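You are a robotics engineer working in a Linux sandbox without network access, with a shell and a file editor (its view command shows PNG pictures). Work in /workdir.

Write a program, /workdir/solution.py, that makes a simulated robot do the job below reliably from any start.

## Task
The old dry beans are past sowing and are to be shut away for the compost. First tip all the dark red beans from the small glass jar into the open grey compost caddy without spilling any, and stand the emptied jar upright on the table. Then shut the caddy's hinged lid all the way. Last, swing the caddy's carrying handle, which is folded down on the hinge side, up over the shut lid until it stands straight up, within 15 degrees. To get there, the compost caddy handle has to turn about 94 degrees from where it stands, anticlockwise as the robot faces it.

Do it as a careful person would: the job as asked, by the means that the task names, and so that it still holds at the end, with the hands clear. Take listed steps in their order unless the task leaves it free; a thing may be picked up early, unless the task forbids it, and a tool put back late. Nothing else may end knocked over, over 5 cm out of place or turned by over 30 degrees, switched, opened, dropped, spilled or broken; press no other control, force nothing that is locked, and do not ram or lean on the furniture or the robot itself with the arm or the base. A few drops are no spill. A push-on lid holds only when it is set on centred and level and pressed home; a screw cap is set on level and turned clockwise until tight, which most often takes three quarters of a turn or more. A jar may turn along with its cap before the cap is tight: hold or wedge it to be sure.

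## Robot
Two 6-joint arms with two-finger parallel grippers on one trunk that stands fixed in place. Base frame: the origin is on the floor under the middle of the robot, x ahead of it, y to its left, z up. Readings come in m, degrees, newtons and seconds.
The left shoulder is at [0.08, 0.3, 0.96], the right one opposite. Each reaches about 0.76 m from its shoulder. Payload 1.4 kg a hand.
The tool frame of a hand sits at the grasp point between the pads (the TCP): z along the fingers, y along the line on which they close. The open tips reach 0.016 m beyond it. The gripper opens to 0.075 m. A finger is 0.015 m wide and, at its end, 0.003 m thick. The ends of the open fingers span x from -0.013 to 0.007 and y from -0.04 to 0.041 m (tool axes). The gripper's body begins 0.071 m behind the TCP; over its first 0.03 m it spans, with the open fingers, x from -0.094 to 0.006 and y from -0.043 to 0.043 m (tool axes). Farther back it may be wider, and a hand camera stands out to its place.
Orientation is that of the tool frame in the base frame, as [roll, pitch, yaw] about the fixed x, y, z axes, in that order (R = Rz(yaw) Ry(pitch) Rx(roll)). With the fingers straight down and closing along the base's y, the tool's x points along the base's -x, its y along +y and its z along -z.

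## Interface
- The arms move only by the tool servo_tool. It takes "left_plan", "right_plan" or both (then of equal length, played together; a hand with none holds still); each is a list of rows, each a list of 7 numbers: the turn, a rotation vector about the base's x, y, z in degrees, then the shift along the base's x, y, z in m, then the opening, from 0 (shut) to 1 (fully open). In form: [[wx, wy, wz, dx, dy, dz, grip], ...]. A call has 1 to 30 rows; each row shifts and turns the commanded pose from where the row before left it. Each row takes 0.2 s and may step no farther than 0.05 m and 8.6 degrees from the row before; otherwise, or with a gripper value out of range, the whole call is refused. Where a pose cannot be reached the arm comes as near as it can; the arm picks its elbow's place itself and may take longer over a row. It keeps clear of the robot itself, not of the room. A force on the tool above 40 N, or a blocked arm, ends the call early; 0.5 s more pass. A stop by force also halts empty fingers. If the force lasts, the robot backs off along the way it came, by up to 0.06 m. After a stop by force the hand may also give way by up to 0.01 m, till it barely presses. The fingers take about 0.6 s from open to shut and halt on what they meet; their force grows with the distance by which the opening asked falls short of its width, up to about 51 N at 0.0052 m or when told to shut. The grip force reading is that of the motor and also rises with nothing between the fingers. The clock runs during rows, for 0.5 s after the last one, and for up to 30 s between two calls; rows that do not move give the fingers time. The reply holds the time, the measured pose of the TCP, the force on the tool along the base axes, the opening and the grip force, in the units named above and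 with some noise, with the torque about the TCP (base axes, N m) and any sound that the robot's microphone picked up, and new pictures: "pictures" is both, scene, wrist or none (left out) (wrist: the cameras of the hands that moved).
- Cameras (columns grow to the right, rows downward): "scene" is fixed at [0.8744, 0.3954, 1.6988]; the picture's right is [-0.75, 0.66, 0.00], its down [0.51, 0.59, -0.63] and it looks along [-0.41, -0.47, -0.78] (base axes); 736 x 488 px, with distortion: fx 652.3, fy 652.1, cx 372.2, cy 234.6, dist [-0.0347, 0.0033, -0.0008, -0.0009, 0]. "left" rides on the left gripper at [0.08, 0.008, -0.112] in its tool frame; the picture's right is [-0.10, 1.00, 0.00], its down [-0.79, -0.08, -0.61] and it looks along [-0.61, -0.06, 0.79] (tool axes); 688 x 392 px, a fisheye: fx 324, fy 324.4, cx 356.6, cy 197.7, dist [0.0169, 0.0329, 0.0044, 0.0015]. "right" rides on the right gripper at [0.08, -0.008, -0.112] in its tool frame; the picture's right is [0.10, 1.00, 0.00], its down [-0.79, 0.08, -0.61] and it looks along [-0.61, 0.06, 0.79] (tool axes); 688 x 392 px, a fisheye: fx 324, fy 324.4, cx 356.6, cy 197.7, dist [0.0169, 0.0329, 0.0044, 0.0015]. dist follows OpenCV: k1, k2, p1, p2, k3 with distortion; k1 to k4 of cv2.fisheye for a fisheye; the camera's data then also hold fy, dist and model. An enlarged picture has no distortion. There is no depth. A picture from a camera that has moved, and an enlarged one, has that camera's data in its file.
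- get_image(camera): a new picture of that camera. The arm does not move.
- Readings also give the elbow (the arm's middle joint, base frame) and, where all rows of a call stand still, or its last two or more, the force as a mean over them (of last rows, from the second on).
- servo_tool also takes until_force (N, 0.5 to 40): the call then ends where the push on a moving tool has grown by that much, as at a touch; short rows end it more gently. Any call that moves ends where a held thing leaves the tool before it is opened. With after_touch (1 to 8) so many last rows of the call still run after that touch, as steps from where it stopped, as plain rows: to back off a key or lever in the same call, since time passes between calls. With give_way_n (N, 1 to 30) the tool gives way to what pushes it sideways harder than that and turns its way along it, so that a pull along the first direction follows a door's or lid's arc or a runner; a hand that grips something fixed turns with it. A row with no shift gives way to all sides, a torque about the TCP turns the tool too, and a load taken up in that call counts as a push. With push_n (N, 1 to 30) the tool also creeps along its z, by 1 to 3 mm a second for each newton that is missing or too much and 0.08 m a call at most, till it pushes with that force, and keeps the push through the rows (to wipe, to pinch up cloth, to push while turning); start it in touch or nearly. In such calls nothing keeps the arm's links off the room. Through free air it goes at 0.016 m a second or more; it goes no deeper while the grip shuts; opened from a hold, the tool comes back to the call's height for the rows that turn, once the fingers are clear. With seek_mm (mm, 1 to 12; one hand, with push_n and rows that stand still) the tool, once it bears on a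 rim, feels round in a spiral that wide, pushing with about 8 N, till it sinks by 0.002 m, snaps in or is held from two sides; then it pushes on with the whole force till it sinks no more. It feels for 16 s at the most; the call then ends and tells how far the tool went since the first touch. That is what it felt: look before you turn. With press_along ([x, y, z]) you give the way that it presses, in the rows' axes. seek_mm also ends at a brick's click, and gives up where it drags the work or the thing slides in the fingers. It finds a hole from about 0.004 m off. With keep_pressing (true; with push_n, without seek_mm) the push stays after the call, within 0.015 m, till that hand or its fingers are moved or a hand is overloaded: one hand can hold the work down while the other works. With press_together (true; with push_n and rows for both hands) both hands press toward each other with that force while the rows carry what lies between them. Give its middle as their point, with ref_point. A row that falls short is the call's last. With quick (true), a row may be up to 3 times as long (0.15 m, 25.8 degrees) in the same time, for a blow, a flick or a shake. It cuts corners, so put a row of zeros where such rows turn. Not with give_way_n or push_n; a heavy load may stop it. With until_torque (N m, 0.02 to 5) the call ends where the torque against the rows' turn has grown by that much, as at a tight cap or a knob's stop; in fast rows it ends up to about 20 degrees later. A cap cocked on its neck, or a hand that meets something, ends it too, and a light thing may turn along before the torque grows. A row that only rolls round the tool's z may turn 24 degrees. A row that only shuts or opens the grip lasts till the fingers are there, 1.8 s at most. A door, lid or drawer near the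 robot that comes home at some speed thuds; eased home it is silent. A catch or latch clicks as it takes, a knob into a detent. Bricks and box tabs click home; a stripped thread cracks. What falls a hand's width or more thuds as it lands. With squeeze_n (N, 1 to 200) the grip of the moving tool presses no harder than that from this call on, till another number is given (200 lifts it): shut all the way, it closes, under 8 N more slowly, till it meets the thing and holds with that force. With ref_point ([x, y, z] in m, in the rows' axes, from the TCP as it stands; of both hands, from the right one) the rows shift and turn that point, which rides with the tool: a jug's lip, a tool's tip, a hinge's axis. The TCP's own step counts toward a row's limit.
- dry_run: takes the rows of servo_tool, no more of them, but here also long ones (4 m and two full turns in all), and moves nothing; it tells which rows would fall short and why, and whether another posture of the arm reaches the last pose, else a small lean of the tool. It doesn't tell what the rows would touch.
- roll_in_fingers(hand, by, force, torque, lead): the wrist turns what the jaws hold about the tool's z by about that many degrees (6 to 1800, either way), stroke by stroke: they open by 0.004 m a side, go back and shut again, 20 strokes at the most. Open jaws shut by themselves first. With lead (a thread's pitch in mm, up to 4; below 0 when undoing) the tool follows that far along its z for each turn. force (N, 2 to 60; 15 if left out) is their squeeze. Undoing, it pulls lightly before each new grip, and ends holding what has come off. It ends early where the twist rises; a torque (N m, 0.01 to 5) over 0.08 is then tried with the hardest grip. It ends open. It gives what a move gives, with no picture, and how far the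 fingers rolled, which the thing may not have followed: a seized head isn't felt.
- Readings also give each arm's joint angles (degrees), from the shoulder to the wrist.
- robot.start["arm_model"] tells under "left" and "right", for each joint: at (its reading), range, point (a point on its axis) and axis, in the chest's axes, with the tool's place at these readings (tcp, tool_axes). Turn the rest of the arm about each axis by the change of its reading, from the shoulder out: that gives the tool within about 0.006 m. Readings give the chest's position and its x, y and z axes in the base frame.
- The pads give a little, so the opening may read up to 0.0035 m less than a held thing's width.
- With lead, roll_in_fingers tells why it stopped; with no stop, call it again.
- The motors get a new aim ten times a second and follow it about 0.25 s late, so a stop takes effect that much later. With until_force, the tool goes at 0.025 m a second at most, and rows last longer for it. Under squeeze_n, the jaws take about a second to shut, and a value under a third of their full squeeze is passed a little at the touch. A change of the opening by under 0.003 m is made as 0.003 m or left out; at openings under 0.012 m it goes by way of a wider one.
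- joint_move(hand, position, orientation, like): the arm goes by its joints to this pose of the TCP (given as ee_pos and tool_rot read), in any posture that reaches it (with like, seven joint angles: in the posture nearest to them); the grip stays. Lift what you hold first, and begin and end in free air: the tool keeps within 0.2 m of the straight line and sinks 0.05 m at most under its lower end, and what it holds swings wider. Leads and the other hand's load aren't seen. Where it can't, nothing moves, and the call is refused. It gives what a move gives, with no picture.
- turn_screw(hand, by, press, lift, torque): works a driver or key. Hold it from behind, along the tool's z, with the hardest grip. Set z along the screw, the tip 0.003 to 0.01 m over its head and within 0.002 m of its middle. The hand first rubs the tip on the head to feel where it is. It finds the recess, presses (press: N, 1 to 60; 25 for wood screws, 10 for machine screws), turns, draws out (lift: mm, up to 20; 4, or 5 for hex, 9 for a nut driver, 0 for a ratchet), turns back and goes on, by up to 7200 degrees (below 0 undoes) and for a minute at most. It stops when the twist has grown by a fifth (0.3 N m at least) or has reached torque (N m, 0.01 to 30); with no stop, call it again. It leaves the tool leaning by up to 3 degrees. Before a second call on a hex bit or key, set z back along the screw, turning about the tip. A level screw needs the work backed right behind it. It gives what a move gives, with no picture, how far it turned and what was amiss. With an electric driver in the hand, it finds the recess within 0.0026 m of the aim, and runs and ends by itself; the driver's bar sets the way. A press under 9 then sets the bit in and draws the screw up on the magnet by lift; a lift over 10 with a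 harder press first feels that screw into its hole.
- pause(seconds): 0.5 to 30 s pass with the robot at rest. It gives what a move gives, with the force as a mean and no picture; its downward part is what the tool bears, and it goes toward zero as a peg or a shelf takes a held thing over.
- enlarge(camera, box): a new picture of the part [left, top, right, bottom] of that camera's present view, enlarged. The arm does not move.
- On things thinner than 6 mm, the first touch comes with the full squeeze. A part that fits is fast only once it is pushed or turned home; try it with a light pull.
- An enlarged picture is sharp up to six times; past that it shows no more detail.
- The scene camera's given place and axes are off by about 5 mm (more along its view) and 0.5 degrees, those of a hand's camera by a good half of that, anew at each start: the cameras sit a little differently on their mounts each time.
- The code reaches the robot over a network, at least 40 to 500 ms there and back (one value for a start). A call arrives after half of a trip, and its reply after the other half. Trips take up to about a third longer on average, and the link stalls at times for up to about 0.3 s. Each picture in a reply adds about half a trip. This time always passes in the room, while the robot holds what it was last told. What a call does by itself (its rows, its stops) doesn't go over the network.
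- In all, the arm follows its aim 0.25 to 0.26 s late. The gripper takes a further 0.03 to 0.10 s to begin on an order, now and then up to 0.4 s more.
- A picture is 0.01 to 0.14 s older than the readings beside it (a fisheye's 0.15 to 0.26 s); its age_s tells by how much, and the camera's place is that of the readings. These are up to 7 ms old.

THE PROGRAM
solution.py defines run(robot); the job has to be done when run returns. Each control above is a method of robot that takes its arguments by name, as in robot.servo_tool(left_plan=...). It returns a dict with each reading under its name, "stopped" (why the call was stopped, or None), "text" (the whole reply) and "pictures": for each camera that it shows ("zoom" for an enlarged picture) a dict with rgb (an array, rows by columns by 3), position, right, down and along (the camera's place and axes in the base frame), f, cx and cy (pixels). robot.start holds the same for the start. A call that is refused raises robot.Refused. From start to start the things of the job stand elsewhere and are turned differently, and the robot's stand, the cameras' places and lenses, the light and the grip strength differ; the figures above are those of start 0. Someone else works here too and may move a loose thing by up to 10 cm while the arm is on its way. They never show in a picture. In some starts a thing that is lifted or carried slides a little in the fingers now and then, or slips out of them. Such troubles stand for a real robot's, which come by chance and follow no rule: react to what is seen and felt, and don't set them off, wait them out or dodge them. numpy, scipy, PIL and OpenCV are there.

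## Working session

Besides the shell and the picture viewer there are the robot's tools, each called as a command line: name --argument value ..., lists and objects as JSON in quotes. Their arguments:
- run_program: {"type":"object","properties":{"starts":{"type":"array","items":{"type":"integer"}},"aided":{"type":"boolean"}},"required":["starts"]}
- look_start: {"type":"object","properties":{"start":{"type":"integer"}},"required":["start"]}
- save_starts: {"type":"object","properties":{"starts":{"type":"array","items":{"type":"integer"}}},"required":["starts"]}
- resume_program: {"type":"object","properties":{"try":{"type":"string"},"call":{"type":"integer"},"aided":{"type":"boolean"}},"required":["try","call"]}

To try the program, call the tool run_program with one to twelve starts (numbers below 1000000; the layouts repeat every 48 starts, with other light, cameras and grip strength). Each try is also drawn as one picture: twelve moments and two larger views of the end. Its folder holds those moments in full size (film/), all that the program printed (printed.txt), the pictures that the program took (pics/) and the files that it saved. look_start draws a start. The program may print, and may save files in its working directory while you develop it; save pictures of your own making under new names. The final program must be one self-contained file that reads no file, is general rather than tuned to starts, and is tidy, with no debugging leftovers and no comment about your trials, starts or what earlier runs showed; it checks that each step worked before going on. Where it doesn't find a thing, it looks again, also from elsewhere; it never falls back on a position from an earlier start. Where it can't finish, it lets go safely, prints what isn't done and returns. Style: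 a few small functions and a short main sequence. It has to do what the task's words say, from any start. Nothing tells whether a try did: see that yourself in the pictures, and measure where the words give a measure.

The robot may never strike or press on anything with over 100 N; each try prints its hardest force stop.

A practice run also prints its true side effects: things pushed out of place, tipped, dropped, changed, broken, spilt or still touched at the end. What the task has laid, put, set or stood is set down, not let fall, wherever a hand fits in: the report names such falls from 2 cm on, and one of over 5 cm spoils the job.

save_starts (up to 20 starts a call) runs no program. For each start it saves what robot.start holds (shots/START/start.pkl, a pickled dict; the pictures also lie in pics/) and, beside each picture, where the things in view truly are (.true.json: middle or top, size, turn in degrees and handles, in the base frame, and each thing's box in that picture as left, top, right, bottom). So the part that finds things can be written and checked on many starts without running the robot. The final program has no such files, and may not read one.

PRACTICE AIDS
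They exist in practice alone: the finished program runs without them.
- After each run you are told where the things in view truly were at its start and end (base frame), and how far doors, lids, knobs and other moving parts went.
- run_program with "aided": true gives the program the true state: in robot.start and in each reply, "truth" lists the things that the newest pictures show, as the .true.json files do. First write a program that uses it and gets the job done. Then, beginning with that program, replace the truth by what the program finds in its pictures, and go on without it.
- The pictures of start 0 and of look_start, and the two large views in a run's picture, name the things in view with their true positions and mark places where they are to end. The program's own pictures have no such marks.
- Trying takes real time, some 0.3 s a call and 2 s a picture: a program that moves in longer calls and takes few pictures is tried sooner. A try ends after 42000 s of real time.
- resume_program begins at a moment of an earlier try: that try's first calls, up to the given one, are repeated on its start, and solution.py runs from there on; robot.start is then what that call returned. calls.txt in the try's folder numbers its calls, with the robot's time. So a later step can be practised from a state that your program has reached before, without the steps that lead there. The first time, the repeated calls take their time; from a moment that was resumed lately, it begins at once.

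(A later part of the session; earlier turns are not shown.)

```bash
cd /workdir/dev; head -c 28000 src/d_motion.py
```

```text
from b_vision import *
from c_plan import *


# ---------------------------------------------------------------- moving

def eased_rows(hand, path, pace):
    """The rows that take the tool through these postures, easing in and out."""
    poses = tool_at(hand, path)
    steps = np.array(list(map(row, poses, poses[1:])))
    sizes = np.maximum(np.linalg.norm(steps[:, :3], axis=1) / 7, np.linalg.norm(steps[:, 3:], axis=1) / 0.04)
    run = np.r_[0, np.cumsum(np.maximum(sizes, 1e-6))]
    t = np.linspace(0, 1, int(1.5 * run[-1] / pace) + 3)
    poses = tool_at(hand, resample(path, np.interp(run[-1] * t * t * (3 - 2 * t), run, np.arange(len(run)))))
    return list(map(row, poses, poses[1:]))


class Arm:
    """One arm. Its goal is the posture wanted; its aim lies off that by what the soft joints give."""

    def __init__(self, robot, hand):
        self.robot, self.hand, self.reply = robot, hand, robot.start
        self.goal = self.aim = self.posture
        self.trim, self.load, self.opening, self.jar, self.clicked = 0, 0.0, OPEN, None, False

    @property
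    def pose(self):
        axes = Rotation.from_euler("xyz", self.reply[self.hand + "_tool_rot"], degrees=True).as_matrix()
        return frame(self.reply[self.hand + "_ee_pos"], axes)

    @property
    def posture(self):
        return posture(self.hand, self.pose)

    @property
    def target(self):
        return tool_at(self.hand, self.goal)

    @property
    def width(self):
        return self.reply[self.hand + "_gripper_width"]

    @property
    def shape(self):
        return hand_balls(self.width, self.jar)

    @property
    def has_lost_jar(self):
        return self.jar is not None and self.width < 0.05

    def send(self, rows, **options):
        """Play the rows; object if the call ends early."""
        rows = [[*map(float, step), self.opening / OPEN] for step in rows]
        self.reply = self.robot.servo_tool(**{self.hand + "_plan": rows}, **options)
        self.clicked |= "click" in self.reply["text"]
        trouble = self.reply["stopped"] or "out of reach" in self.reply["text"] and "fell short of a pose"
        if trouble:
            self.goal, self.aim, self.trim = self.posture, self.posture, 0
            kind = Slip if self.has_lost_jar else Bump if "force" in trouble or "blocked" in trouble else Hitch
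            raise kind(f"the {self.hand} arm {trouble}")

    def follow(self, path, pace=1.0):
        """Go through these postures, aiming off by the sag that the load will cause."""
        self.goal, path = path[-1], resample([self.goal, *path], np.linspace(0, len(path), 4 * len(path) + 4))
        sag = self.load * levers(self.hand, path)[..., 2] / STIFFNESS
        aims = np.vstack([self.aim, np.clip(path + sag + self.trim, LOW, HIGH)])
        rows = eased_rows(self.hand, aims, pace)
        for part in np.array_split(rows, -(-len(rows) // 30)):
            self.send(part)
        self.aim = aims[-1]
        if self.has_lost_jar:
            raise Slip("the jar has slipped out of the fingers")

    def glide(self, pose, pace=0.4):
        """Go to a pose in a straight line."""
        start = self.target
        steps = np.outer(np.linspace(0.2, 1, 5), row(start, pose))
        axes = Rotation.from_rotvec(steps[:, :3], degrees=True).as_matrix() @ start[:3, :3]
        self.follow(posture(self.hand, frame(start[:3, 3] + steps[:, 3:], axes)), pace)

    def travel(self, goal, solids, pace=1.0):
        """Go to a posture round the solids."""
        self.trim = 0
        self.follow(plan_route(self.hand, self.goal, goal, self.shape, solids, self.jar), pace)

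    def lag(self, downward):
        """The way from the tool to its goal, without what leads down unless that is wanted."""
        way = (self.target - self.pose)[:3, 3]
        return way if downward else way - min(way[2], 0) * UP

    def settle(self, within=0.003, downward=True):
        """Trim the aim until friction and sag no longer keep the tool from its goal."""
        for gain in (0.8, 1.0, 1.0, 1.2, 1.2, 1.2):
            if np.linalg.norm(self.lag(downward)) < within:
                return
            self.trim = np.clip(self.trim + gain * steer(self.hand, self.goal, self.lag(downward)), -0.06, 0.06)
            self.follow([self.goal])
        if np.linalg.norm(self.lag(downward)) > within + 0.008:
            self.relax()
            raise Bump(f"something holds the {self.hand} arm back")

    def relax(self):
        """Stop pushing on whatever the tool touches."""
        self.goal, self.trim = self.posture, 0
        self.follow([self.goal])

    def grip(self, opening, squeeze=200):
        self.opening = opening
        self.send(np.zeros((3, 6)), squeeze_n=squeeze)

    def park(self, solids):
        """Fold the arm away to its side, out of the scene camera's way."""
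        if np.abs(self.goal - PARK[self.hand]).max() < 0.01:
            return
        self.travel(PARK[self.hand], solids)
        position, angles = self.target[:3, 3], Rotation.from_matrix(self.target[:3, :3]).as_euler("xyz", degrees=True)
        self.reply = self.robot.joint_move(hand=self.hand, position=position.tolist(), orientation=angles.tolist())


class Scene:
    """The robot's arms, and what it knows of the caddy and the jar."""

    def __init__(self, robot):
        self.robot, self.arms = robot, [Arm(robot, hand) for hand in BASE]
        self.caddy = self.jar = None
        self.lid, self.handle, self.pours, self.emptied = LID_OPEN, HANDLE_DOWN, 0, False

    @property
    def carrier(self):
        return next((arm for arm in self.arms if arm.jar is not None), None)

    def solids(self, lid=True, handle=True, jar=True):
        """What the arms keep clear of; the lid, the handle or the jar can be left out."""
        solids = []
        if self.caddy is not None:
            solids += body_solids(self.caddy) + lid * lid_solids(self.caddy, self.lid)
            solids += handle * handle_solids(self.caddy, self.handle)
        if jar and self.jar is not None and not self.carrier:
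            solids += jar_solids(self.jar)
        return solids + TRUNK + PLANTS

    def view(self, camera="scene", picture=None):
        picture = picture or self.robot.get_image(camera=camera)["pictures"][camera]
        return View(picture, [arm_balls(arm.hand, arm.posture, hand_balls(arm.width)) for arm in self.arms])

    def close_up(self, view, centre, radius):
        """An enlarged view of the part of the scene camera's picture round a point."""
        u, v = view.project(centre)
        half = radius * view.pixels_per_metre(centre)
        rows, columns = view.light.shape
        box = np.clip([u - 1.5 * half, v - half, u + 1.5 * half, v + half], 0, [columns, rows] * 2)
        return self.view(picture=self.robot.enlarge(camera="scene", box=box.astype(int).tolist())["pictures"]["zoom"])

    def update(self, view, things):
        """Bring these things ("caddy", "jar") up to date from a view; return those that are still to be found.

        The caddy can hide the jar, so a jar that has been seen counts as found until a hand misses it.
        """
        missing = set(things)
        if "caddy" in things:
            handle, yaws = self.handle, rad(np.arange(0, 360, 10))
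            if not self.lid:  # Shut, it looks the same from the front and from the back.
                handle, yaws = None, np.arctan2(self.caddy[1, 0], self.caddy[0, 0]) + rad(np.arange(-50, 60, 10))
            found = [] if self.caddy is None else [fit_caddy(view, self.caddy, self.lid, handle)]
            if not found or found[0][1] < 0.45:
                found.append(spot_caddy(view, self.lid, handle, yaws))
            pose, score = max(found, key=lambda one: one[1])
            if score > 0.35:
                self.caddy = hinged_rightly(view, pose) if self.lid else pose
                missing.remove("caddy")
        if "jar" in things:
            pose = spot_jar(view, self.solids(handle=False, jar=False))
            self.jar = self.jar if pose is None else pose
            if self.jar is not None:
                missing.remove("jar")
        return missing

    def confirm(self, *things):
        """Look again, and object if one of the things has been moved; return the view."""
        before, view = [getattr(self, name) for name in things], self.view()
        self.update(view, things)
        for name, pose in zip(things, before):
            change = row(pose, getattr(self, name))
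            if np.linalg.norm(change[3:]) > 0.015 or name == "caddy" and abs(change[2]) > 10:
                raise Hitch(f"the {name} has moved")
        return view

    def locate(self, *things):
        """Find the things: from the scene camera, then with the arms out of its way, then through each hand."""
        missing = self.update(self.view(), things)
        if missing and not self.carrier:
            self.park()
            missing = self.update(self.view(), missing)
            for bearing, lookout, (arm, inward) in product(rad([10, -25, 40]), LOOKOUTS, zip(self.arms[::-1], (1, -1))):
                goal = np.r_[inward * bearing, lookout]
                if missing and gaps(arm.hand, goal, arm.shape, self.solids()).min() > 0.04:
                    arm.travel(goal, self.solids())
                    missing = self.update(self.view(arm.hand), missing)
                    arm.park(self.solids())
        if missing:
            raise Hitch("no camera shows the " + " and the ".join(missing))

    def park(self, but=None):
        for arm in self.arms:
            if arm is not but:
                arm.park(self.solids())

    def cheapest(self, plan):
        """The arm for which plan(hand) costs least, and that plan; the other arm makes way."""
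        arm, (poses, cost) = min(((arm, plan(arm.hand)) for arm in self.arms), key=lambda pair: pair[1][1])
        if cost > 60:
            raise Hitch("neither arm reaches there")
        self.park(but=arm)
        return arm, poses


# ---------------------------------------------------------------- the jar

def sight_jar(scene, view, guess, slack):
    """Where the standing jar is, as a hand's own camera sees it; without its beans it shows less clearly."""
    solids = scene.solids(handle=False, jar=False)
    pose, score = fit_jar(view, guess, solids, [slack, slack, min(slack, 0.025)], [0.06, 0.06, 0])
    if score < (0.33 if scene.pours else 0.55):
        raise Hitch("the jar doesn't stand where the hand expects it")
    return frame(place(pose, 0.06 * UP[None])[0] - 0.06 * UP)


def between_pads(jar):
    """A jar's pose in the tool frame, lined up as the pads hold it, with its x pointing away from the hand."""
    middle, axis = place(jar, 0.06 * UP[None])[0] * [1, 0, 1], unit(jar[:3, 2] * [1, 0, 1])
    return frame(middle - 0.06 * axis, np.array([np.cross(Y, axis), Y, axis]).T)


def sight_held_jar(arm, view):
    """Note how the jar now sits in the fingers."""
    pose, score = fit_jar(view, arm.pose @ arm.jar, [], [0.012, 0.006, 0.015], [0.03, 0.2, 0])
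    if score > 0.5:
        arm.jar = between_pads(inverse(arm.pose) @ pose)


def face_jar(scene):
    """Bring an open hand to where it looks down at the jar; return the arm."""
    arm, hold = scene.cheapest(lambda hand: plan_grasp(hand, scene.jar, scene.caddy, scene.solids(jar=False)))
    near = posture(arm.hand, shift(z=0.07) @ backed(scene.jar @ hold, 0.15) @ turn(Y, rad(25)))
    arm.grip(OPEN)
    arm.travel(plan_look(arm.hand, near, scene.jar[:3, 3] + 0.03 * UP, 0.31, scene.solids()), scene.solids())
    return arm


def find_jar(scene):
    """Face the jar and see where it stands by now; return the arm and the jar's pose for that hand."""
    scene.locate("caddy", "jar")
    arm = face_jar(scene)
    scene.confirm("caddy", "jar")
    try:
        jar = sight_jar(scene, scene.view(arm.hand), scene.jar, 0.04 if scene.pours else 0.12)
    except Hitch:
        if not scene.pours:  # With its beans in it, it can be searched for anew.
            scene.jar = None
        raise
    scene.jar = standing(*jar[:2, 3])
    return arm, jar


def close_on_jar(scene, arm, jar, hold):
    """Bring the open fingers round the jar, steering by the hand's camera, and shut them; return the jar's pose."""
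    for back, slack in ((0.09, 0.03), (0.045, 0.015), (0, 0.008)):
        arm.glide(shift(z=0.006) @ backed(jar @ hold, back))  # The camera hangs close over the table.
        arm.settle()
        jar = sight_jar(scene, scene.view(arm.hand), jar, slack)
        if back > 0.05:
            hold, _ = plan_grasp(arm.hand, jar, scene.caddy, scene.solids(jar=False))
    arm.glide(jar @ hold)
    arm.settle()
    arm.grip(0.056)
    if not 0.06 < arm.width < 0.071:
        raise Hitch("the fingers have missed the jar")
    arm.grip(0)
    return sight_jar(scene, scene.view(arm.hand), jar, 0.008)


def take_jar(scene):
    """Grip the jar from the side and lift it just off the table; return the arm."""
    arm, jar = find_jar(scene)
    hold, _ = plan_grasp(arm.hand, jar, scene.caddy, scene.solids(jar=False))
    arm.travel(posture(arm.hand, backed(jar @ hold, 0.1)), scene.solids(), pace=0.7)
    try:
        jar = close_on_jar(scene, arm, jar, hold)
    except Hitch:
        let_go(arm)
        raise
    arm.jar = between_pads(inverse(arm.pose) @ jar)
    scene.jar, arm.load, arm.trim = arm.pose @ arm.jar, FULL_JAR, 0
    arm.glide(shift(z=0.02) @ backed(arm.pose, 0.004), pace=0.2)
    arm.settle(0.007)
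    return arm


def let_go(arm):
    """Open the fingers and draw them back from the jar."""
    arm.jar, arm.load = None, 0.0
    arm.grip(OPEN)
    arm.glide(backed(arm.target, 0.09))
    arm.glide(shift(z=0.05) @ backed(arm.target, 0.02))


def set_down(scene, arm):
    """Lower the jar onto its place until the table bears it, and let go."""
    rock = scene.jar @ shift(JAR_R) @ turn(Y, rad(np.arange(0, 16))) @ shift(-JAR_R) @ inverse(arm.jar)
    clear = gaps(arm.hand, posture(arm.hand, rock), hand_balls(arm.width), [table_top(scene.jar[2, 3])])[:, 0]
    down = rock[np.argmax(clear >= min(0.004, clear.max()))]
    arm.glide(shift(z=0.02) @ down)
    arm.settle()
    arm.load = 0.0
    for depth in np.arange(0.003, 0.04, 0.006):
        height = arm.pose[2, 3]
        arm.glide(shift(z=-depth) @ down, pace=0.1)
        if height - arm.pose[2, 3] < 0.002:
            break
    arm.relax()
    let_go(arm)


def pick_up(scene):
    """Lift the jar; one that only the fingertips reach is first stood nearer and taken again."""
    arm = take_jar(scene)
    if inverse(arm.jar)[0, 3] < -0.01:
        scene.jar = plan_rest(arm.hand, scene.jar, inverse(side_grip(0, rad(24), 0.062, 0.015)), scene.solids())
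        set_down(scene, arm)
        arm = take_jar(scene)
    arm.glide(shift(z=0.03) @ backed(arm.target, 0.015))
    return arm


def sight_caddy(scene, arm, view, guess, slack):
    """The caddy's pose as the hand's own camera sees it."""
    held = [] if arm.jar is None else jar_solids(arm.pose @ arm.jar)
    pose, score = fit_near_caddy(view, guess, scene.lid, scene.handle, slack, held)
    if score < 0.7:
        pose, score = fit_near_caddy(view, pose, scene.lid, scene.handle, slack / 3, held)
    if score < 0.47:
        raise Hitch("the caddy doesn't stand where the hand expects it")
    return pose


def lined_up(caddy, seen, point):
    """The caddy's pose, shifted so that a point of it lies where it was seen."""
    return frame(place(seen, point[None])[0] - place(caddy, point[None])[0]) @ caddy


def pour(scene, arm):
    """Tip the jar over the caddy's opening, slowly, and right it again."""
    sight_held_jar(arm, scene.view(arm.hand))
    jars, _ = plan_pour(arm.hand, scene.caddy, arm.jar, scene.solids(), POUR_TO + scene.pours * rad(4))
    arm.travel(posture(arm.hand, jars[0] @ inverse(arm.jar)), scene.solids(), pace=0.7)
    arm.settle(0.006)
    if lid_is_down(scene.confirm("caddy"), scene.caddy):
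        raise Hitch("the lid is down over the caddy's opening")
    view = scene.view(arm.hand)
    sight_held_jar(arm, view)
    seen = lined_up(scene.caddy, sight_caddy(scene, arm, view, scene.caddy, 0.03), RIM * UP)
    x, y, z = 0.7 * (seen - scene.caddy)[:3, 3]  # The hand sees only part of the rim, and its depth poorly.
    path = posture(arm.hand, shift(x, y, max(z, 0) + 0.005) @ jars @ inverse(arm.jar))
    for part, pace in ((path[:5], 0.4), (path[5:11], 0.25), (path[11:], 0.15)):
        arm.follow(part, pace)
        arm.settle(0.006, downward=False)
    scene.pours, scene.emptied, arm.load = scene.pours + 1, True, EMPTY_JAR
    arm.send(np.zeros((6, 6)))
    arm.follow(path[::-1], pace=0.6)


def put_back(scene, arm):
    """Stand the jar where it stood, or as near to there as there is room."""
    scene.jar = plan_rest(arm.hand, scene.jar, arm.jar, scene.solids())
    arm.travel(posture(arm.hand, shift(z=0.05) @ backed(scene.jar @ inverse(arm.jar), 0.02)), scene.solids(), pace=0.7)
    sight_held_jar(arm, scene.view(arm.hand))
    set_down(scene, arm)


def empty_jar(scene):
    """Tip the beans into the caddy and put the jar back; then see that it stands there empty."""
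    if not scene.emptied:
        pour(scene, scene.carrier or pick_up(scene))
    if scene.carrier:
        put_back(scene, scene.carrier)
    view = scene.view(face_jar(scene).hand)
    if bean_area(view, sight_jar(scene, view, scene.jar, 0.04)) > 3e-5:
        scene.emptied = False
        raise Hitch("there are beans left in the jar")


# ---------------------------------------------------------------- the lid and the handle

def lid_has_sunk(scene):
    scene.lid = 0 if lid_is_down(scene.view(), scene.caddy) else LID_OPEN
    return not scene.lid


def nudge_lid(scene):
    """Push the lid from behind until it sinks onto its catch."""
    if lid_has_sunk(scene):
        return
    scene.locate("caddy")
    solids = scene.solids(lid=False) + [table_top()]
    arm, poses = scene.cheapest(lambda hand: plan_nudge(hand, scene.caddy, solids))
    path = posture(arm.hand, poses)
    arm.grip(0)
    arm.travel(path[0], scene.solids())
    scene.confirm("caddy")
    arm.follow(path[1:], pace=0.5)
    if not lid_has_sunk(scene):
        arm.follow(path[::-1], pace=0.5)
        raise Hitch("the lid hasn't come down")


def press_lid(scene):
    """Press on the lid over its catch, harder step by step, until the catch clicks."""
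    if any(arm.clicked for arm in scene.arms):
        return
    scene.locate("caddy")
    arm, pose = scene.cheapest(lambda hand: plan_press(hand, scene.caddy, scene.solids(lid=False) + [table_top()]))
    arm.grip(0)
    arm.travel(posture(arm.hand, shift(z=0.04) @ pose), scene.solids())
    scene.confirm("caddy")
    arm.glide(pose, pace=0.2)
    touch = arm.goal
    for force in np.minimum([3, 6, 9, 12, 16, 21, 27, 34], 0.25 / give(arm.hand, touch)):
        if not arm.clicked:
            arm.load = -force
            with suppress(Hitch):  # A stretched arm counts as blocked under a few newtons.
                arm.follow([touch])
    arm.load = 0.0
    arm.glide(shift(z=0.05) @ pose)
    if not arm.clicked:
        raise Hitch("the lid's catch hasn't clicked")


def measure_handle(scene):
    """The handle's angle from upright, as the scene camera shows it."""
    view = scene.view()
    scene.update(view, ["caddy"])
    view = scene.close_up(view, scene.caddy[:3, 3] + 0.18 * UP, 0.2)
    scene.handle = handle_angle(view, fit_caddy(view, scene.caddy, scene.lid, None)[0])
    if scene.handle > rad(60):  # Fallen forward, it is raised just as from the other side.
        scene.caddy, scene.handle = scene.caddy @ turn(UP, np.pi), HANDLE_DOWN
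    return scene.handle


def face_handle(scene, arm, fork):
    """Bring the open fingers up to the strap, steering by the hand's camera; return the caddy's pose for that hand."""
    arm.grip(WIDE)
    near = posture(arm.hand, scene.caddy @ fork @ shift(z=-0.07))
    arm.travel(plan_look(arm.hand, near, scene.caddy[:3, 3] + 0.14 * UP, 0.36, scene.solids()), scene.solids())
    scene.confirm("caddy")
    seen = sight_caddy(scene, arm, scene.view(arm.hand), scene.caddy, 0.045)
    caddy = lined_up(scene.caddy, seen, fork[:3, 3])
    solids = displaced(scene.solids(), caddy @ inverse(scene.caddy))
    arm.travel(posture(arm.hand, caddy @ fork @ shift(z=-0.07)), solids)
    seen = sight_caddy(scene, arm, scene.view(arm.hand), seen, 0.02)
    arm.glide(lined_up(scene.caddy, seen, fork[:3, 3]) @ fork @ shift(z=-0.04))
    arm.settle()
    return lined_up(scene.caddy, sight_caddy(scene, arm, scene.view(arm.hand), seen, 0.008), fork[:3, 3])


def swing_handle(scene, arm, caddy, swing):
    """Swing the handle up between fingers that don't pinch it, so that the arm's errors can't drag the caddy."""
    arm.glide(caddy @ swing[0], pace=0.25)
    with suppress(Hitch):  # The strap sliding between the closing fingers reads as a lost hold.
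        arm.grip(FORK, squeeze=10)
    arm.trim, scene.handle = 0, 0
    arm.follow(posture(arm.hand, caddy @ swing[1:]), pace=0.4)
    for _ in range(3):
        arm.settle(0.005)
        if not rad(5) < abs(measure_handle(scene)) < rad(25):
            break
        arm.follow([arm.goal + steer(arm.hand, arm.goal, scene.handle * HANDLE_R * caddy[:3, 0])], pace=0.3)


def handle_stands(scene):
    scene.park()
    return abs(measure_handle(scene)) < rad(9)


def raise_handle(scene):
    """Swing the handle up over the shut lid; then see, with the hands away, that it stands straight."""
    if scene.handle != HANDLE_DOWN and handle_stands(scene):
        return
    scene.park()
    scene.locate("caddy")
    solids = scene.solids(handle=False) + [table_top()]
    arm, swing = scene.cheapest(lambda hand: plan_swing(hand, scene.caddy, scene.handle, solids))
    caddy = face_handle(scene, arm, swing[0])
    try:
        swing_handle(scene, arm, caddy, swing)
    finally:
        arm.grip(WIDE)
        arm.glide(arm.target @ shift(z=-0.07))
    if not handle_stands(scene):
        raise Hitch("the handle doesn't stand straight up")


# ---------------------------------------------------------------- the job

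def clear_view(scene):
    scene.update(scene.view(picture=scene.robot.start["pictures"]["scene"]), ["caddy", "jar"])
    scene.park()


def withdraw(scene):
    if scene.carrier:
        put_back(scene, scene.carrier)
    scene.park()


def note_slip(scene):
    """If the jar has slipped out, expect it under the hand, and lift the fingers clear of it."""
    arm = scene.carrier
    if arm and arm.has_lost_jar:
        scene.jar = standing(*(arm.pose @ arm.jar)[:2, 3])
        arm.jar, arm.load = None, 0.0
        arm.grip(0.015)
        arm.glide(shift(z=0.04) @ arm.target)


def persist(step, scene, patience=6):
    """Try a step until it works or its hitches have used up the patience; say whether it worked."""
    while patience > 0:
        try:
            note_slip(scene)
            step(scene)
            return True
        except (Hitch, scene.robot.Refused) as hitch:
            print(f"{step.__name__}: {hitch}")
            patience -= getattr(hitch, "weight", 1)
    return False


STEPS = [(clear_view, "moving the arms out of the camera's way"),
         (empty_jar, "tipping all the beans into the caddy and standing the jar on the table"),
         (nudge_lid, "lowering the lid"),
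         (press_lid, "pressing the lid shut"),
         (raise_handle, "standing the handle straight up")]


def run(robot):
    scene = Scene(robot)
    for done, (step, _) in enumerate(STEPS):
        if not persist(step, scene):
            print("Not done:", "; ".join(words for _, words in STEPS[done:]))
            break
    persist(withdraw, scene)
```

```bash
cd /workdir/dev; tail -c +28001 src/d_motion.py; cat stub.py; cat wrap.py
```

```text
import sys; sys.path.insert(0,'/workdir/dev')
from wrap import run
"""Logging harness round main.py (development only)."""
import sys,pickle,time,traceback,functools,numpy as np
sys.path.insert(0,'/workdir/dev')
import main as M
OUT=sys.stdout
M.print=lambda *a:(print(' '.join(map(str,a))[:110]),log('PRINT',*a))
np.set_printoptions(precision=3,suppress=True,linewidth=200)
LOG=open('log.txt','w'); REC=[]; S={}; CALLS=[]; LIMIT=330
class Enough(BaseException): pass
def log(*a): print('%5.1f'%S.get('t',0),*a,file=LOG,flush=True)
def truth(name):
    return S.get('truth',{}).get(name)
class Spy:
    def __init__(s,r): s.r=r; s.start=r.start; s.Refused=r.Refused; s.note(r.start,'start'); s.n=0
    def note(s,o,what):
        S['t']=o.get('time_s',S.get('t',0))
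        for t in o.get('truth') or []: S.setdefault('truth',{})[t['name']]=t
        ex=[l for l in o['text'].split('\n') if l and not l.startswith(('time_s','left_','right_','chest')) and 'allow a turn' not in l and 'stops so far' not in l] if what in('servo_tool','joint_move') else []
        if ex: log('   !',S.get('n'),[e[:230] for e in ex if 'picture' not in e and 'truth' not in e])
    def __getattr__(s,k):
        def f(**kw):
            o=getattr(s.r,k)(**kw); s.n+=1; S['n']=s.n; s.note(o,k); CALLS.append(dict(n=s.n,kind=k,step=S.get('step'),kw=kw,o={a:b for a,b in o.items() if a not in('pictures','arm_model')},truth=dict(S.get('truth',{}))))
            if s.n>=LIMIT: raise Enough()
            return o
        return f
def hook(owner,name,after):
    f=getattr(owner,name)
    @functools.wraps(f)
    def g(*a,**k):
        t=time.time(); o=f(*a,**k); after(o,time.time()-t,*a,**k); return o
    setattr(owner,name,g)
def tj():
    t=truth('jar of bean seeds'); return None if t is None else np.array(t['centre'])
def tc():
    c,l=truth('compost caddy'),truth('compost caddy lid')
    if c is None: return None
    d=np.array(l['pivot'][:2])-c['centre'][:2]; return M.standing(*c['centre'][:2],np.arctan2(d[1],d[0]))
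def mm(v): return (np.asarray(v)*1000).round().astype(int)
def ej(p): return mm(p[:3,3]+.043*p[:3,2]-tj()) if tj() is not None and p is not None else None
def ec(p):
    if tc() is None or p is None: return None
    r=M.row(tc(),p); return np.r_[mm(r[3:]),round(r[2])]
def now(n): t=truth(n); return t and t['now']
def on_view(v,dt,scene,camera='scene',picture=None):
    a=[a for a in scene.arms if a.hand==camera]; c=scene.carrier
    REC.append(dict(n=S.get('n',0),step=S.get('step'),camera=camera,picture=v.picture,blockers=v.blockers,correction=0,truth=dict(S.get('truth',{})),caddy=scene.caddy,jar=scene.jar,lid=scene.lid,handle=scene.handle,pose=a[0].pose if a else None,held=c and c.pose@c.jar,fits=[]))
    if c: log('   held jar err',ej(c.pose@c.jar),'tilt %.0f'%np.degrees(M.tilt_of(c.pose@c.jar)),(truth('jar of bean seeds') or {}).get('tilt'),'w',c.width)
def install():
    sw=M.Arm.follow
    def fo(a,path,pace=1.0):
        if len(path)==15 and S.get('step')=='raise_handle': S['scene'].view(a.hand)
        sw(a,path,pace)
    M.Arm.follow=fo
    hook(M.Scene,'__init__',lambda o,dt,s,r:S.update(scene=s))
    hook(M.Scene,'view',on_view)
    hook(M.Scene,'update',lambda o,dt,s,v,th:log('update',S.get('n'),sorted(th),'missing',sorted(o),'caddy',ec(s.caddy),'jar',None if s.carrier else ej(s.jar),'scores',[round(float(f[2]),2) for f in REC[-1]['fits']]))
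    hook(M,'fit',lambda o,dt,v,p,*a,**k:REC[-1]['fits'].append((p,o[0],o[1])))
    hook(M,'sight_jar',lambda o,dt,s,v,g,sl:log('empty_jar' if s.emptied else 'sight_jar',S['n'],'moved',mm((o-g)[:3,3]),'err',ej(o),'inhand',mm(M.place(M.inverse(REC[-1]['pose']),(o[:3,3]+[0,0,.06])[None])[0]),'%.2f'%REC[-1]['fits'][-1][2]))
    hook(M,'sight_caddy',lambda o,dt,s,a,v,c,sl:log('sight_caddy',S['n'],'turn',M.row(c,o)[:3].round(),'%.2f'%REC[-1]['fits'][-1][2]))
    hook(M,'lined_up',lambda o,dt,c,se,p:log('   lined_up',mm((o-c)[:3,3]),'err',ec(o)))
    def hj(o,dt,a,v):
        h=M.inverse(a.jar); log('held: pitch %.0f h %.0f d %.0f'%(np.degrees(-np.arcsin(h[2,2])),h[2,3]*1e3,h[0,3]*1e3),'%.2f'%(REC[-1]['fits'] or [[0,0,0]])[-1][2])
    hook(M,'sight_held_jar',hj)
    hook(M,'handle_angle',lambda o,dt,*a:log('handle %.1f'%np.degrees(o),'-','true',now('compost caddy handle'),'lid',now('compost caddy lid')))
    hook(M,'bean_area',lambda o,dt,*a:log('bean_area %.0f mm2'%(o*1e6)))
    for n in ('plan_grasp','plan_nudge','plan_press','plan_swing'): hook(M,n,lambda o,dt,h,*a,n=n:log(n,h,'%.1f'%o[1]))
    hook(M,'plan_rest',lambda o,dt,h,j,*a:log('plan_rest',mm(M.row(j,o)[3:5]),'%.0f'%M.row(j,o)[2]))
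    def pp(o,dt,h,c,j,so,t):
        u=o[0][:,2,:3]; log('plan_pour %.1f'%o[1],'to %.0f'%np.degrees(M.tilt_of(o[0][-1])),'side',np.degrees(np.arctan2(-u[:,1],-u[:,0]))[::4].round(),'gap',mm(M.gaps(h,M.posture(h,o[0]@M.inverse(j)),M.hand_balls(.066,j),so).min()))
    hook(M,'plan_pour',pp)
    hook(M,'plan_route',lambda o,dt,h,a,b,sh,so,j=None:log('route',h,'gap',mm(M.gaps(h,o,sh,so).min()),'table',mm(M.gaps(h,o,sh,[M.table_top()]).min()),'%.1fs'%dt))
    f=M.Arm.settle
    def settle(a,*x,**k):
        n=S['n']; e=mm((a.pose-M.tool_at(a.hand,a.goal))[:3,3]); f(a,*x,**k); log('   settle',e,'->',mm((a.pose-M.tool_at(a.hand,a.goal))[:3,3]),S['n']-n,np.degrees(a.trim+np.zeros(6)).round(1))
    M.Arm.settle=settle
    hook(M.Arm,'grip',lambda o,dt,a,w,**k:log('grip',a.hand,w,'->',a.width))
    for n in ('clear_view','empty_jar','nudge_lid','press_lid','raise_handle','withdraw','set_down','let_go'):
        def mk(f,n=n):
            @functools.wraps(f)
            def g(*a,**k):
                log('==',n,'call',S.get('n',0))
                if n not in('set_down','let_go'): S['step']=n
                try: return f(*a,**k)
                except M.Hitch as e: log('HITCH',n,e); raise
            return g
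        setattr(M,n,mk(getattr(M,n)))
    skip=open('/workdir/dev/skip.txt').read().split()
    exec(open('/workdir/dev/tweak.py').read(),globals())
    M.STEPS[:]=[(getattr(M,f.__name__),w) for f,w in M.STEPS if f.__name__ not in skip]
def run(robot):
    install(); t=time.time()
    try: M.run(Spy(robot))
    except Enough: print('CUT')
    except Exception: log(traceback.format_exc()); print('CRASH',traceback.format_exc()[-300:])
    log('end real %.0f'%(time.time()-t)); pickle.dump(REC,open('rec.pkl','wb')); pickle.dump(CALLS,open('calls.pkl','wb'))
```

```bash
cd /workdir/runs; grep -n -A28 "== nudge_lid" 040_start300/log.txt | head -70; echo; grep -n -B12 -A6 "HITCH" 040_start347/log.txt | cut -c1-220 | head -60
```

```text
81:176.0 == nudge_lid call 84
82-176.0 update 86 ['caddy'] missing [] caddy [-10   2   0   1] jar [-4 -3  8] scores [0.52]
83-176.0 plan_nudge left 26.3
84-176.0 plan_nudge right 0.2
85-180.7 grip right 0 -> 0.0
86-180.7 route right gap 34 table 158 0.5s
87-189.6 update 90 ['caddy'] missing [] caddy [-10   1   0   0] jar [-4 -3  8] scores [0.53]
88-198.5 HITCH nudge_lid the lid hasn't come down
89-198.5 PRINT nudge_lid: the lid hasn't come down
90:198.5 == nudge_lid call 93
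91-198.5 == press_lid call 94
92-198.5 update 95 ['caddy'] missing [] caddy [-11  10   0  -3] jar [-4 -3  8] scores [0.4, 0.4, 0.42, 0.4, 0.22, 0.34, 0.2]
93-198.5 plan_press left 3.2
94-198.5 plan_press right 4.1
95-198.5 route right gap 68 table 219 0.9s
96-213.8 grip left 0 -> 0.0
97-213.8 route left gap 39 table 241 0.4s
98-219.7 update 101 ['caddy'] missing [] caddy [-12  -1   0  -1] jar [-4 -3  8] scores [0.46]
99-224.6    ! 104 ['heard: click']
100-226.8 == raise_handle call 105
101-226.8 route left gap 49 table 251 0.7s
102-233.6 update 108 ['caddy'] missing [] caddy [-12   0   0   0] jar [-4 -3  8] scores [0.44, 0.45, 0.43, 0.45, 0.22, 0.34, 0.24]
103-233.6 plan_swing left 1.8
104-233.6 plan_swing right 1.0
105-242.3 grip right 0.038 -> 0.038
106-242.3 route right gap 68 table 168 1.0s
107-251.0 update 112 ['caddy'] missing [] caddy [-12   6   0   0] jar [-4 -3  8] scores [0.48]
108-251.0 sight_caddy 113 turn [2. 2. 1.] 0.85
109-251.0    lined_up [ 0 -8  2] err [-12  -2   2   0]
110-251.0 route right gap 43 table 122 1.6s
111-255.9 sight_caddy 115 turn [-0. -0. -1.] 0.89
112-255.9    lined_up [-2 -8  6] err [-13  -2   6   0]
113-258.9    settle [-1 -2  3] -> [-1  1 -1] 1 [ 0.2  0.4 -0.2  0.2 -0.1 -0. ]
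114-258.9 sight_caddy 118 turn [ 1. -0. -0.] 0.85
115-258.9    lined_up [-1 -8  4] err [-13  -2   4   0]
116-263.5 grip right 0.028 -> 0.0293
117-277.6    settle [ 4 -1  7] -> [0 0 5] 2 [0.3 0.5 0.9 0.4 0.1 0. ]
118-277.6 update 126 ['caddy'] missing [] caddy [-11   6   0  -1] jar [-4 -3  8] scores [0.45, 0.44, 0.44, 0.41, 0.28, 0.21, 0.19]

40- 70.2 route right gap 61 table 41 0.5s
41- 78.5    settle [ 0 -3  5] -> [-1  0  0] 1 [ 0.2  0.6 -0.3 -0.1 -0.1 -0. ]
42- 78.5 sight_jar 41 moved [35 21  0] err [31 23  6] inhand [-11  -5 139] 1.08
43- 78.5 plan_grasp right 2.8
44- 81.5    settle [0 1 2] -> [0 1 2] 0 [ 0.2  0.6 -0.3 -0.1 -0.1 -0. ]
45- 81.5 sight_jar 43 moved [-1 -3  1] err [29 20  7] inhand [18 -2 58] 1.11
46- 86.7    settle [1 0 3] -> [-1  0 -2] 3 [ 0.2  0.8 -0.3 -0.1 -0.1 -0. ]
47- 86.7 sight_jar 48 moved [-3 -2  3] err [27 18 10] inhand [17 -1 10] 0.86
48- 91.0    settle [-1  0 -9] -> [ 1 -1  1] 3 [ 0.  -1.1 -0.2  0.3  0.2  0.1]
49- 92.3 grip right 0.056 -> 0.056
50- 92.3 == let_go call 53
51- 93.9 grip right 0.075 -> 0.0751
52: 98.4 HITCH empty_jar the fingers have missed the jar
53- 98.4 PRINT empty_jar: the fingers have missed the jar
54- 98.4 == empty_jar call 56
55- 98.4 update 57 ['caddy', 'jar'] missing [] caddy [10 -6  0  0] jar [-3  5  0] scores [0.55, 0.99]
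56- 98.4 plan_grasp left 31.4
57- 98.4 plan_grasp right 0.3
58-100.9 grip right 0.075 -> 0.0751
```

```bash
cd /workdir/runs; cut -c1-200 040_start303/log.txt | head -130
```

```text
  0.0 == clear_view call 0
  0.0 update None ['caddy', 'jar'] missing [] caddy [-12 -16   0   0] jar [ -9 -12   0] scores [0.55, 0.54, 0.37, 0.36, 0.41, 0.32, 0.94]
  0.0 route left gap 37 table 130 0.5s
 12.1 route right gap 68 table 129 0.5s
 18.3 == empty_jar call 4
 18.3 update 5 ['caddy', 'jar'] missing [] caddy [-13 -14   0   0] jar [ -9 -11   0] scores [0.54, 0.96]
 18.3 plan_grasp left 9.2
 18.3 plan_grasp right 0.1
 20.8 grip right 0.075 -> 0.0751
 20.8 route right gap 68 table 158 1.1s
 25.8 update 8 ['caddy', 'jar'] missing [] caddy [-12 -16   0   1] jar [ -9 -13   0] scores [0.54, 0.96]
 25.8 sight_jar 9 moved [14  7  4] err [ 5 -5  4] inhand [-86   7 181] 0.96
 25.8 plan_grasp right 0.1
 25.8 route right gap 56 table 39 0.5s
 33.4    settle [1 0 2] -> [1 0 2] 0 [0. 0. 0. 0. 0. 0.]
 33.4 sight_jar 12 moved [-12   2   0] err [-7 -3  4] inhand [ 2  4 86] 0.99
 33.4 plan_grasp right 0.1
 36.7    settle [-1 -1  5] -> [ 0 -1  0] 1 [ 0.   0.6 -0.4  0.   0.   0. ]
 36.7 sight_jar 15 moved [0 1 0] err [-6 -2  4] inhand [ 3  2 52] 1.07
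 38.9    settle [1 0 2] -> [1 0 2] 0 [ 0.   0.6 -0.4  0.   0.   0. ]
 38.9 sight_jar 17 moved [ 1  1 -1] err [-7 -1  3] inhand [15  1  8] 1.17
 40.3    settle [-1  0 -2] -> [-1  0 -2] 0 [ 0.   0.6 -0.4  0.   0.   0. ]
 41.6 grip right 0.056 -> 0.0673
 42.8 grip right 0 -> 0.0673
 42.8 sight_jar 21 moved [ 5 -1  3] err [-2  0  6] inhand [ 0 -2  7] 1.10
 45.8    settle [ 1  0 -5] -> [ 1  0 -5] 0 [0. 0. 0. 0. 0. 0.]
 48.2    ! 23 ['stopped in row 5 (right hand): the held thing left the tool; the commanded pose is now the measured one']
 48.2 HITCH empty_jar the right arm stopped in row 5 (right hand): the held thing left the tool; the commanded pose is now the measured one
 48.2 PRINT empty_jar: the right arm stopped in row 5 (right hand): the held thing left the tool; the commanded pose is now the measured one
 49.6 grip right 0.015 -> 0.0151
 51.2 == empty_jar call 25
 51.2 update 26 ['caddy', 'jar'] missing [] caddy [-13 -16   0   0] jar [ -9 -11   0] scores [0.55, 0.81]
 51.2 plan_grasp left 6.4
 51.2 plan_grasp right 0.1
 54.1 grip right 0.075 -> 0.0751
 54.1 route right gap 82 table 117 2.2s
 57.4 update 29 ['caddy', 'jar'] missing [] caddy [-12 -16   0   0] jar [ -9 -11   0] scores [0.54, 0.93]
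 57.4 sight_jar 30 moved [13  3  5] err [ 4 -8  5] inhand [-85   5 173] 0.95
 57.4 plan_grasp right 0.1
 57.4 route right gap 56 table 40 0.5s
 66.2    settle [-1 -2  4] -> [ 0 -1  1] 1 [ 0.2  0.6 -0.4  0.1  0.1  0. ]
 66.2 sight_jar 34 moved [0 7 0] err [ 4 -1  5] inhand [-5  7 97] 0.98
 66.2 plan_grasp right 0.1
 68.9    settle [ 0 -1  1] -> [ 0 -1  1] 0 [ 0.2  0.6 -0.4  0.1  0.1  0. ]
 68.9 sight_jar 36 moved [-3  2  0] err [1 1 5] inhand [ 4  3 50] 1.05
 71.1    settle [2 1 1] -> [2 1 1] 0 [ 0.2  0.6 -0.4  0.1  0.1  0. ]
 71.1 sight_jar 38 moved [-5 -2 -1] err [-5 -1  4] inhand [17 -1  1] 1.18
 73.4    settle [3 1 4] -> [2 0 1] 1 [0.1 0.7 0.  0.2 0.  0. ]
 74.8 grip right 0.056 -> 0.067
 76.0 grip right 0 -> 0.067
 76.0 sight_jar 43 moved [ 3 -3  1] err [-2 -3  5] inhand [ 6 -3  4] 1.10
 79.1    settle [ 1 -1 -3] -> [ 1 -1 -3] 0 [0. 0. 0. 0. 0. 0.]
 81.3    ! 45 ['stopped in row 5 (right hand): the held thing left the tool; the commanded pose is now the measured one']
 81.3 HITCH empty_jar the right arm stopped in row 5 (right hand): the held thing left the tool; the commanded pose is now the measured one
 81.3 PRINT empty_jar: the right arm stopped in row 5 (right hand): the held thing left the tool; the commanded pose is now the measured one
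 82.7 grip right 0.015 -> 0.0151
 84.2 == empty_jar call 47
 84.2 update 48 ['caddy', 'jar'] missing [] caddy [-13 -15   0   0] jar [ -9 -12   0] scores [0.54, 0.81]
 84.2 plan_grasp left 4.6
 84.2 plan_grasp right 0.1
 87.2 grip right 0.075 -> 0.0748
 87.2 route right gap 89 table 121 0.5s
 90.4 update 51 ['caddy', 'jar'] missing [] caddy [-12 -16   0   0] jar [ -9 -11   0] scores [0.55, 0.95]
 90.4 sight_jar 52 moved [14  4  4] err [ 6 -7  4] inhand [-85   2 178] 0.97
 90.4 plan_grasp right 0.1
 90.4 route right gap 55 table 40 1.4s
 99.3    settle [-2  0  3] -> [0 0 1] 1 [ 0.   0.6 -0.4  0.   0.   0. ]
 99.3 sight_jar 56 moved [-3  6  0] err [ 3 -1  4] inhand [-3  7 95] 0.99
 99.3 plan_grasp right 0.1
101.7    settle [1 0 0] -> [1 0 0] 0 [ 0.   0.6 -0.4  0.   0.   0. ]
101.7 sight_jar 58 moved [-1 -2  0] err [ 1 -3  4] inhand [ 5 -1 50] 1.09
103.9    settle [1 1 2] -> [1 1 2] 0 [ 0.   0.6 -0.4  0.   0.   0. ]
103.9 sight_jar 60 moved [-4  2  0] err [-4 -1  4] inhand [16  1  3] 1.25
106.2    settle [3 0 2] -> [2 0 2] 1 [ 0.   0.5 -0.1  0.1  0.   0. ]
107.6 grip right 0.056 -> 0.0664
108.8 grip right 0 -> 0.0664
108.8 sight_jar 65 moved [ 2 -3  2] err [-2 -1  5] inhand [ 7 -4  4] 1.17
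112.4    ! 66 ['stopped in row 11 (right hand): the held thing left the tool; the commanded pose is now the measured one']
112.4 HITCH empty_jar the right arm stopped in row 11 (right hand): the held thing left the tool; the commanded pose is now the measured one
112.4 PRINT empty_jar: the right arm stopped in row 11 (right hand): the held thing left the tool; the commanded pose is now the measured one
113.8 grip right 0.015 -> 0.0151
115.4 == empty_jar call 68
115.4 update 69 ['caddy', 'jar'] missing [] caddy [-13 -15   0   0] jar [-10 -15   0] scores [0.53, 0.93]
115.4 plan_grasp left 5.3
115.4 plan_grasp right 0.1
118.3 grip right 0.075 -> 0.0751
118.3 route right gap 51 table 84 0.6s
121.5 update 72 ['caddy', 'jar'] missing [] caddy [-13 -16   0   0] jar [ -9 -12   0] scores [0.53, 0.95]
121.5 sight_jar 73 moved [4 3 9] err [-5 -8  9] inhand [-72   5 168] 0.98
121.5 plan_grasp right 0.1
121.5 route right gap 56 table 44 0.7s
130.1    settle [-1  1  3] -> [1 0 1] 1 [-0.1  0.5 -0.3  0.1 -0.  -0. ]
130.1 sight_jar 77 moved [ 9  4 -5] err [ 4 -4  4] inhand [ -3   3 107] 0.96
130.1 plan_grasp right 0.1
132.7    settle [ 1 -1  2] -> [ 1 -1  2] 0 [-0.1  0.5 -0.3  0.1 -0.  -0. ]
132.7 sight_jar 79 moved [-3  4  1] err [0 0 5] inhand [ 6  7 49] 1.11
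134.8    settle [ 0 -1  2] -> [ 0 -1  2] 0 [-0.1  0.5 -0.3  0.1 -0.  -0. ]
134.8 sight_jar 81 moved [-1  0 -1] err [-3  0  4] inhand [16  2  7] 1.20
136.2    settle [ 0 -2  0] -> [ 0 -2  0] 0 [-0.1  0.5 -0.3  0.1 -0.  -0. ]
137.6 grip right 0.056 -> 0.0658
138.8 grip right 0 -> 0.0658
138.8 sight_jar 85 moved [ 2 -3  1] err [-1  0  5] inhand [ 5 -2  7] 1.14
141.7    settle [ 1  0 -4] -> [ 1  0 -4] 0 [0. 0. 0. 0. 0. 0.]
143.3    held jar err [-1  2  7] tilt 0 0 w 0.0658
143.3 held: pitch 19 h 67 d -4 1.24
143.3 plan_pour 1.1 to 131 side [53. 51. 45. 39. 40.] gap 47
143.3 route right gap 49 table 38 0.6s
156.3    settle [ 0 -2  3] -> [ 0 -2  3] 0 [0. 0. 0. 0. 0. 0.]
156.3    held jar err [-10   5  12] tilt 65 64 w 0.0658
156.3 update 91 ['caddy'] missing [] caddy [-11 -18   0   1] jar None scores [0.47]
156.3    held jar err [-10   5  12] tilt 65 64 w 0.0658
156.3 held: pitch 14 h 72 d -10 1.05
156.3 sight_caddy 92 turn [ 0.  0. -3.] 0.89
156.3    lined_up [14 18 16] err [ 2  0 16  1]
161.5    settle [-2 -2  6] -> [-2 -2  6] 0 [0. 0. 0. 0. 0. 0.]
166.2    settle [ 0 -1  6] -> [ 0 -1  6] 0 [0. 0. 0. 0. 0. 0.]
177.0    settle [1 0 6] -> [1 0 6] 0 [0. 0. 0. 0. 0. 0.]
185.0 plan_rest [0 0] -0
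185.0 route right gap 62 table 38 0.5s
193.7    held jar err [-5 -1  9] tilt 0 14 w 0.0658
193.7 held: pitch 27 h 75 d -13 0.75
193.7 == set_down call 101
197.2    settle [-2  1  3] -> [0 1 0] 1 [-0.1  0.5 -0.3 -0.1 -0.  -0. ]
203.1 == let_go call 106
204.5 grip right 0.075 -> 0.0751
209.1 plan_grasp left 4.1
209.1 plan_grasp right 0.1
210.6 grip right 0.075 -> 0.0751
210.6 route right gap 96 table 109 0.4s
213.5 empty_jar 112 moved [ -1 -11   3] err [-1 -9  8] inhand [-66 -12 177] 0.65
```

```bash
cd /workdir/runs; cut -c1-200 040_start347/log.txt | head -90; ls 040_start347/pics | head -40
```

```text
  0.0 == clear_view call 0
  0.0 update None ['caddy', 'jar'] missing [] caddy [ 9 -9  0  1] jar [ 9 -4  0] scores [0.51, 0.52, 0.52, 0.51, 0.25, 0.45, 0.97]
  0.0 route left gap 8 table 131 0.5s
 11.1 route right gap 68 table 129 0.5s
 17.2 == empty_jar call 4
 17.2 update 5 ['caddy', 'jar'] missing [] caddy [10 -6  0  0] jar [ 9 -4  0] scores [0.53, 0.95]
 17.2 plan_grasp left 197.7
 17.2 plan_grasp right 7.1
 19.7 grip right 0.075 -> 0.0751
 19.7 route right gap 60 table 151 1.3s
 26.3 update 8 ['caddy', 'jar'] missing [] caddy [10 -6  0  0] jar [ 9 -3  0] scores [0.53, 0.92]
 26.3 sight_jar 9 moved [-8  9  0] err [1 6 0] inhand [-63  20 203] 0.92
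 26.3 plan_grasp right 5.6
 26.3 route right gap 37 table 32 0.5s
 34.9    settle [ 1 -2  7] -> [ 0 -1  0] 1 [ 0.1  0.6 -0.2 -0.  -0.  -0. ]
 34.9 sight_jar 13 moved [-6 -1  3] err [-5  5  3] inhand [  8   2 105] 1.21
 34.9 plan_grasp right 3.3
 37.2    settle [0 0 1] -> [0 0 1] 0 [ 0.1  0.6 -0.2 -0.  -0.  -0. ]
 37.2 sight_jar 15 moved [3 1 0] err [-2  5  3] inhand [16 -1 64] 1.17
 39.4    settle [ 1 -1  1] -> [ 1 -1  1] 0 [ 0.1  0.6 -0.2 -0.  -0.  -0. ]
 39.4 sight_jar 17 moved [-3 -2 -2] err [-4  3  1] inhand [24  1 14] 1.24
 41.7    settle [1 0 5] -> [1 0 2] 1 [ 0.1  0.8 -0.   0.1  0.   0. ]
 43.1 grip right 0.056 -> 0.0679
 44.2 grip right 0 -> 0.0679
 44.2 sight_jar 22 moved [2 4 3] err [-2  6  4] inhand [13  4 15] 1.21
 49.0    settle [ -1  -1 -14] -> [ 0  0 -2] 1 [ 0.  -0.9 -0.   0.2  0.1  0. ]
 49.0 plan_rest [-36 -19] 0
 49.0 == set_down call 24
 51.7    settle [ 0  0 -3] -> [ 0  0 -2] 1 [ 0.  -1.2  0.1  0.2  0.1  0. ]
 58.8 == let_go call 29
 60.1 grip right 0.075 -> 0.0751
 64.7 update 33 ['caddy', 'jar'] missing [] caddy [10 -6  0  0] jar [4 0 4] scores [0.54, 1.03]
 64.7 plan_grasp left 39.7
 64.7 plan_grasp right 0.2
 67.0 grip right 0.075 -> 0.0751
 67.0 route right gap 50 table 88 0.7s
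 70.2 update 36 ['caddy', 'jar'] missing [] caddy [10 -6  0  0] jar [4 0 4] scores [0.54, 1.02]
 70.2 sight_jar 37 moved [-8  2  2] err [-4  2  6] inhand [-63  18 191] 1.02
 70.2 plan_grasp right 0.3
 70.2 route right gap 61 table 41 0.5s
 78.5    settle [ 0 -3  5] -> [-1  0  0] 1 [ 0.2  0.6 -0.3 -0.1 -0.1 -0. ]
 78.5 sight_jar 41 moved [35 21  0] err [31 23  6] inhand [-11  -5 139] 1.08
 78.5 plan_grasp right 2.8
 81.5    settle [0 1 2] -> [0 1 2] 0 [ 0.2  0.6 -0.3 -0.1 -0.1 -0. ]
 81.5 sight_jar 43 moved [-1 -3  1] err [29 20  7] inhand [18 -2 58] 1.11
 86.7    settle [1 0 3] -> [-1  0 -2] 3 [ 0.2  0.8 -0.3 -0.1 -0.1 -0. ]
 86.7 sight_jar 48 moved [-3 -2  3] err [27 18 10] inhand [17 -1 10] 0.86
 91.0    settle [-1  0 -9] -> [ 1 -1  1] 3 [ 0.  -1.1 -0.2  0.3  0.2  0.1]
 92.3 grip right 0.056 -> 0.056
 92.3 == let_go call 53
 93.9 grip right 0.075 -> 0.0751
 98.4 HITCH empty_jar the fingers have missed the jar
 98.4 PRINT empty_jar: the fingers have missed the jar
 98.4 == empty_jar call 56
 98.4 update 57 ['caddy', 'jar'] missing [] caddy [10 -6  0  0] jar [-3  5  0] scores [0.55, 0.99]
 98.4 plan_grasp left 31.4
 98.4 plan_grasp right 0.3
100.9 grip right 0.075 -> 0.0751
100.9 route right gap 49 table 95 0.6s
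104.3 update 60 ['caddy', 'jar'] missing [] caddy [10 -6  0  0] jar [-3  5  0] scores [0.55, 1.01]
104.3 sight_jar 61 moved [-1 -6  7] err [-4 -1  7] inhand [-87  -2 175] 1.07
104.3 plan_grasp right 0.2
104.3 route right gap 55 table 42 0.9s
112.7    settle [ 0 -3  5] -> [ 0 -2  0] 1 [ 0.2  0.6 -0.3 -0.1 -0.1 -0. ]
112.7 sight_jar 65 moved [16 17 -4] err [12 16  4] inhand [ -2   7 124] 1.11
112.7 plan_grasp right 0.6
115.5    settle [ 0 -1  1] -> [ 0 -1  1] 0 [ 0.2  0.6 -0.3 -0.1 -0.1 -0. ]
115.5 sight_jar 67 moved [-8 -7  1] err [ 4 10  5] inhand [15  1 46] 1.18
117.4    settle [ 0 -1  1] -> [ 0 -1  1] 0 [ 0.2  0.6 -0.3 -0.1 -0.1 -0. ]
117.4 sight_jar 69 moved [-6 -2 -1] err [-2  7  4] inhand [22  3  6] 1.21
123.5    settle [ 2  0 -2] -> [-1  0 -1] 5 [ 0.6 -1.4 -0.1  0.2  0.5  0.1]
124.9 grip right 0.056 -> 0.0664
126.0 grip right 0 -> 0.0664
126.0 sight_jar 78 moved [-3  3  3] err [-3  7  7] inhand [10  4  8] 1.15
129.7    settle [  0  -1 -10] -> [-1 -1 -6] 1 [-0.  -0.8  0.1  0.2  0.2  0.1]
131.2    held jar err [3 0 7] tilt 0 2 w 0.0664
131.2 held: pitch 14 h 73 d -4 1.17
131.2 plan_pour 5.2 to 122 side [87. 85. 72. 52. 55.] gap 31
131.2 route right gap 41 table 39 0.5s
159.1    settle [-1 -4  6] -> [-1 -2  1] 1 [ 0.2  0.6 -0.1 -0.3  0.  -0. ]
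159.1    held jar err [-9  3  5] tilt 65 68 w 0.0659
159.1 update 86 ['caddy'] missing [] caddy [10 -7  0  0] jar None scores [0.52]
159.1    held jar err [-9  3  5] tilt 65 68 w 0.0659
159.1 held: pitch 18 h 81 d -5 1.13
159.1 sight_caddy 87 turn [-1. -1. -1.] 1.02
159.1    lined_up [-24  19   8] err [-15  12   8   0]
164.6    settle [-1  0 -3] -> [-1  0 -3] 0 [ 0.2  0.6 -0.1 -0.3  0.  -0. ]
170.7    settle [0 0 7] -> [0 0 7] 0 [ 0.2  0.6 -0.1 -0.3  0.  -0. ]
180.4    settle [0 0 9] -> [0 0 9] 0 [ 0.2  0.6 -0.1 -0.3  0.  -0. ]
189.8 plan_rest [0 0] 0
000_left.json
000_left.png
000_right.json
000_right.png
000_scene.json
000_scene.png
007_scene.json
007_scene.png
011_scene.json
011_scene.png
012_right.json
012_right.png
017_right.json
017_right.png
019_right.json
019_right.png
022_right.json
022_right.png
027_right.json
027_right.png
041_scene.json
041_scene.png
045_scene.json
045_scene.png
046_right.json
046_right.png
051_right.json
051_right.png
054_right.json
054_right.png
060_right.json
060_right.png
071_scene.json
071_scene.png
075_scene.json
075_scene.png
076_right.json
076_right.png
081_right.json
081_right.png
```

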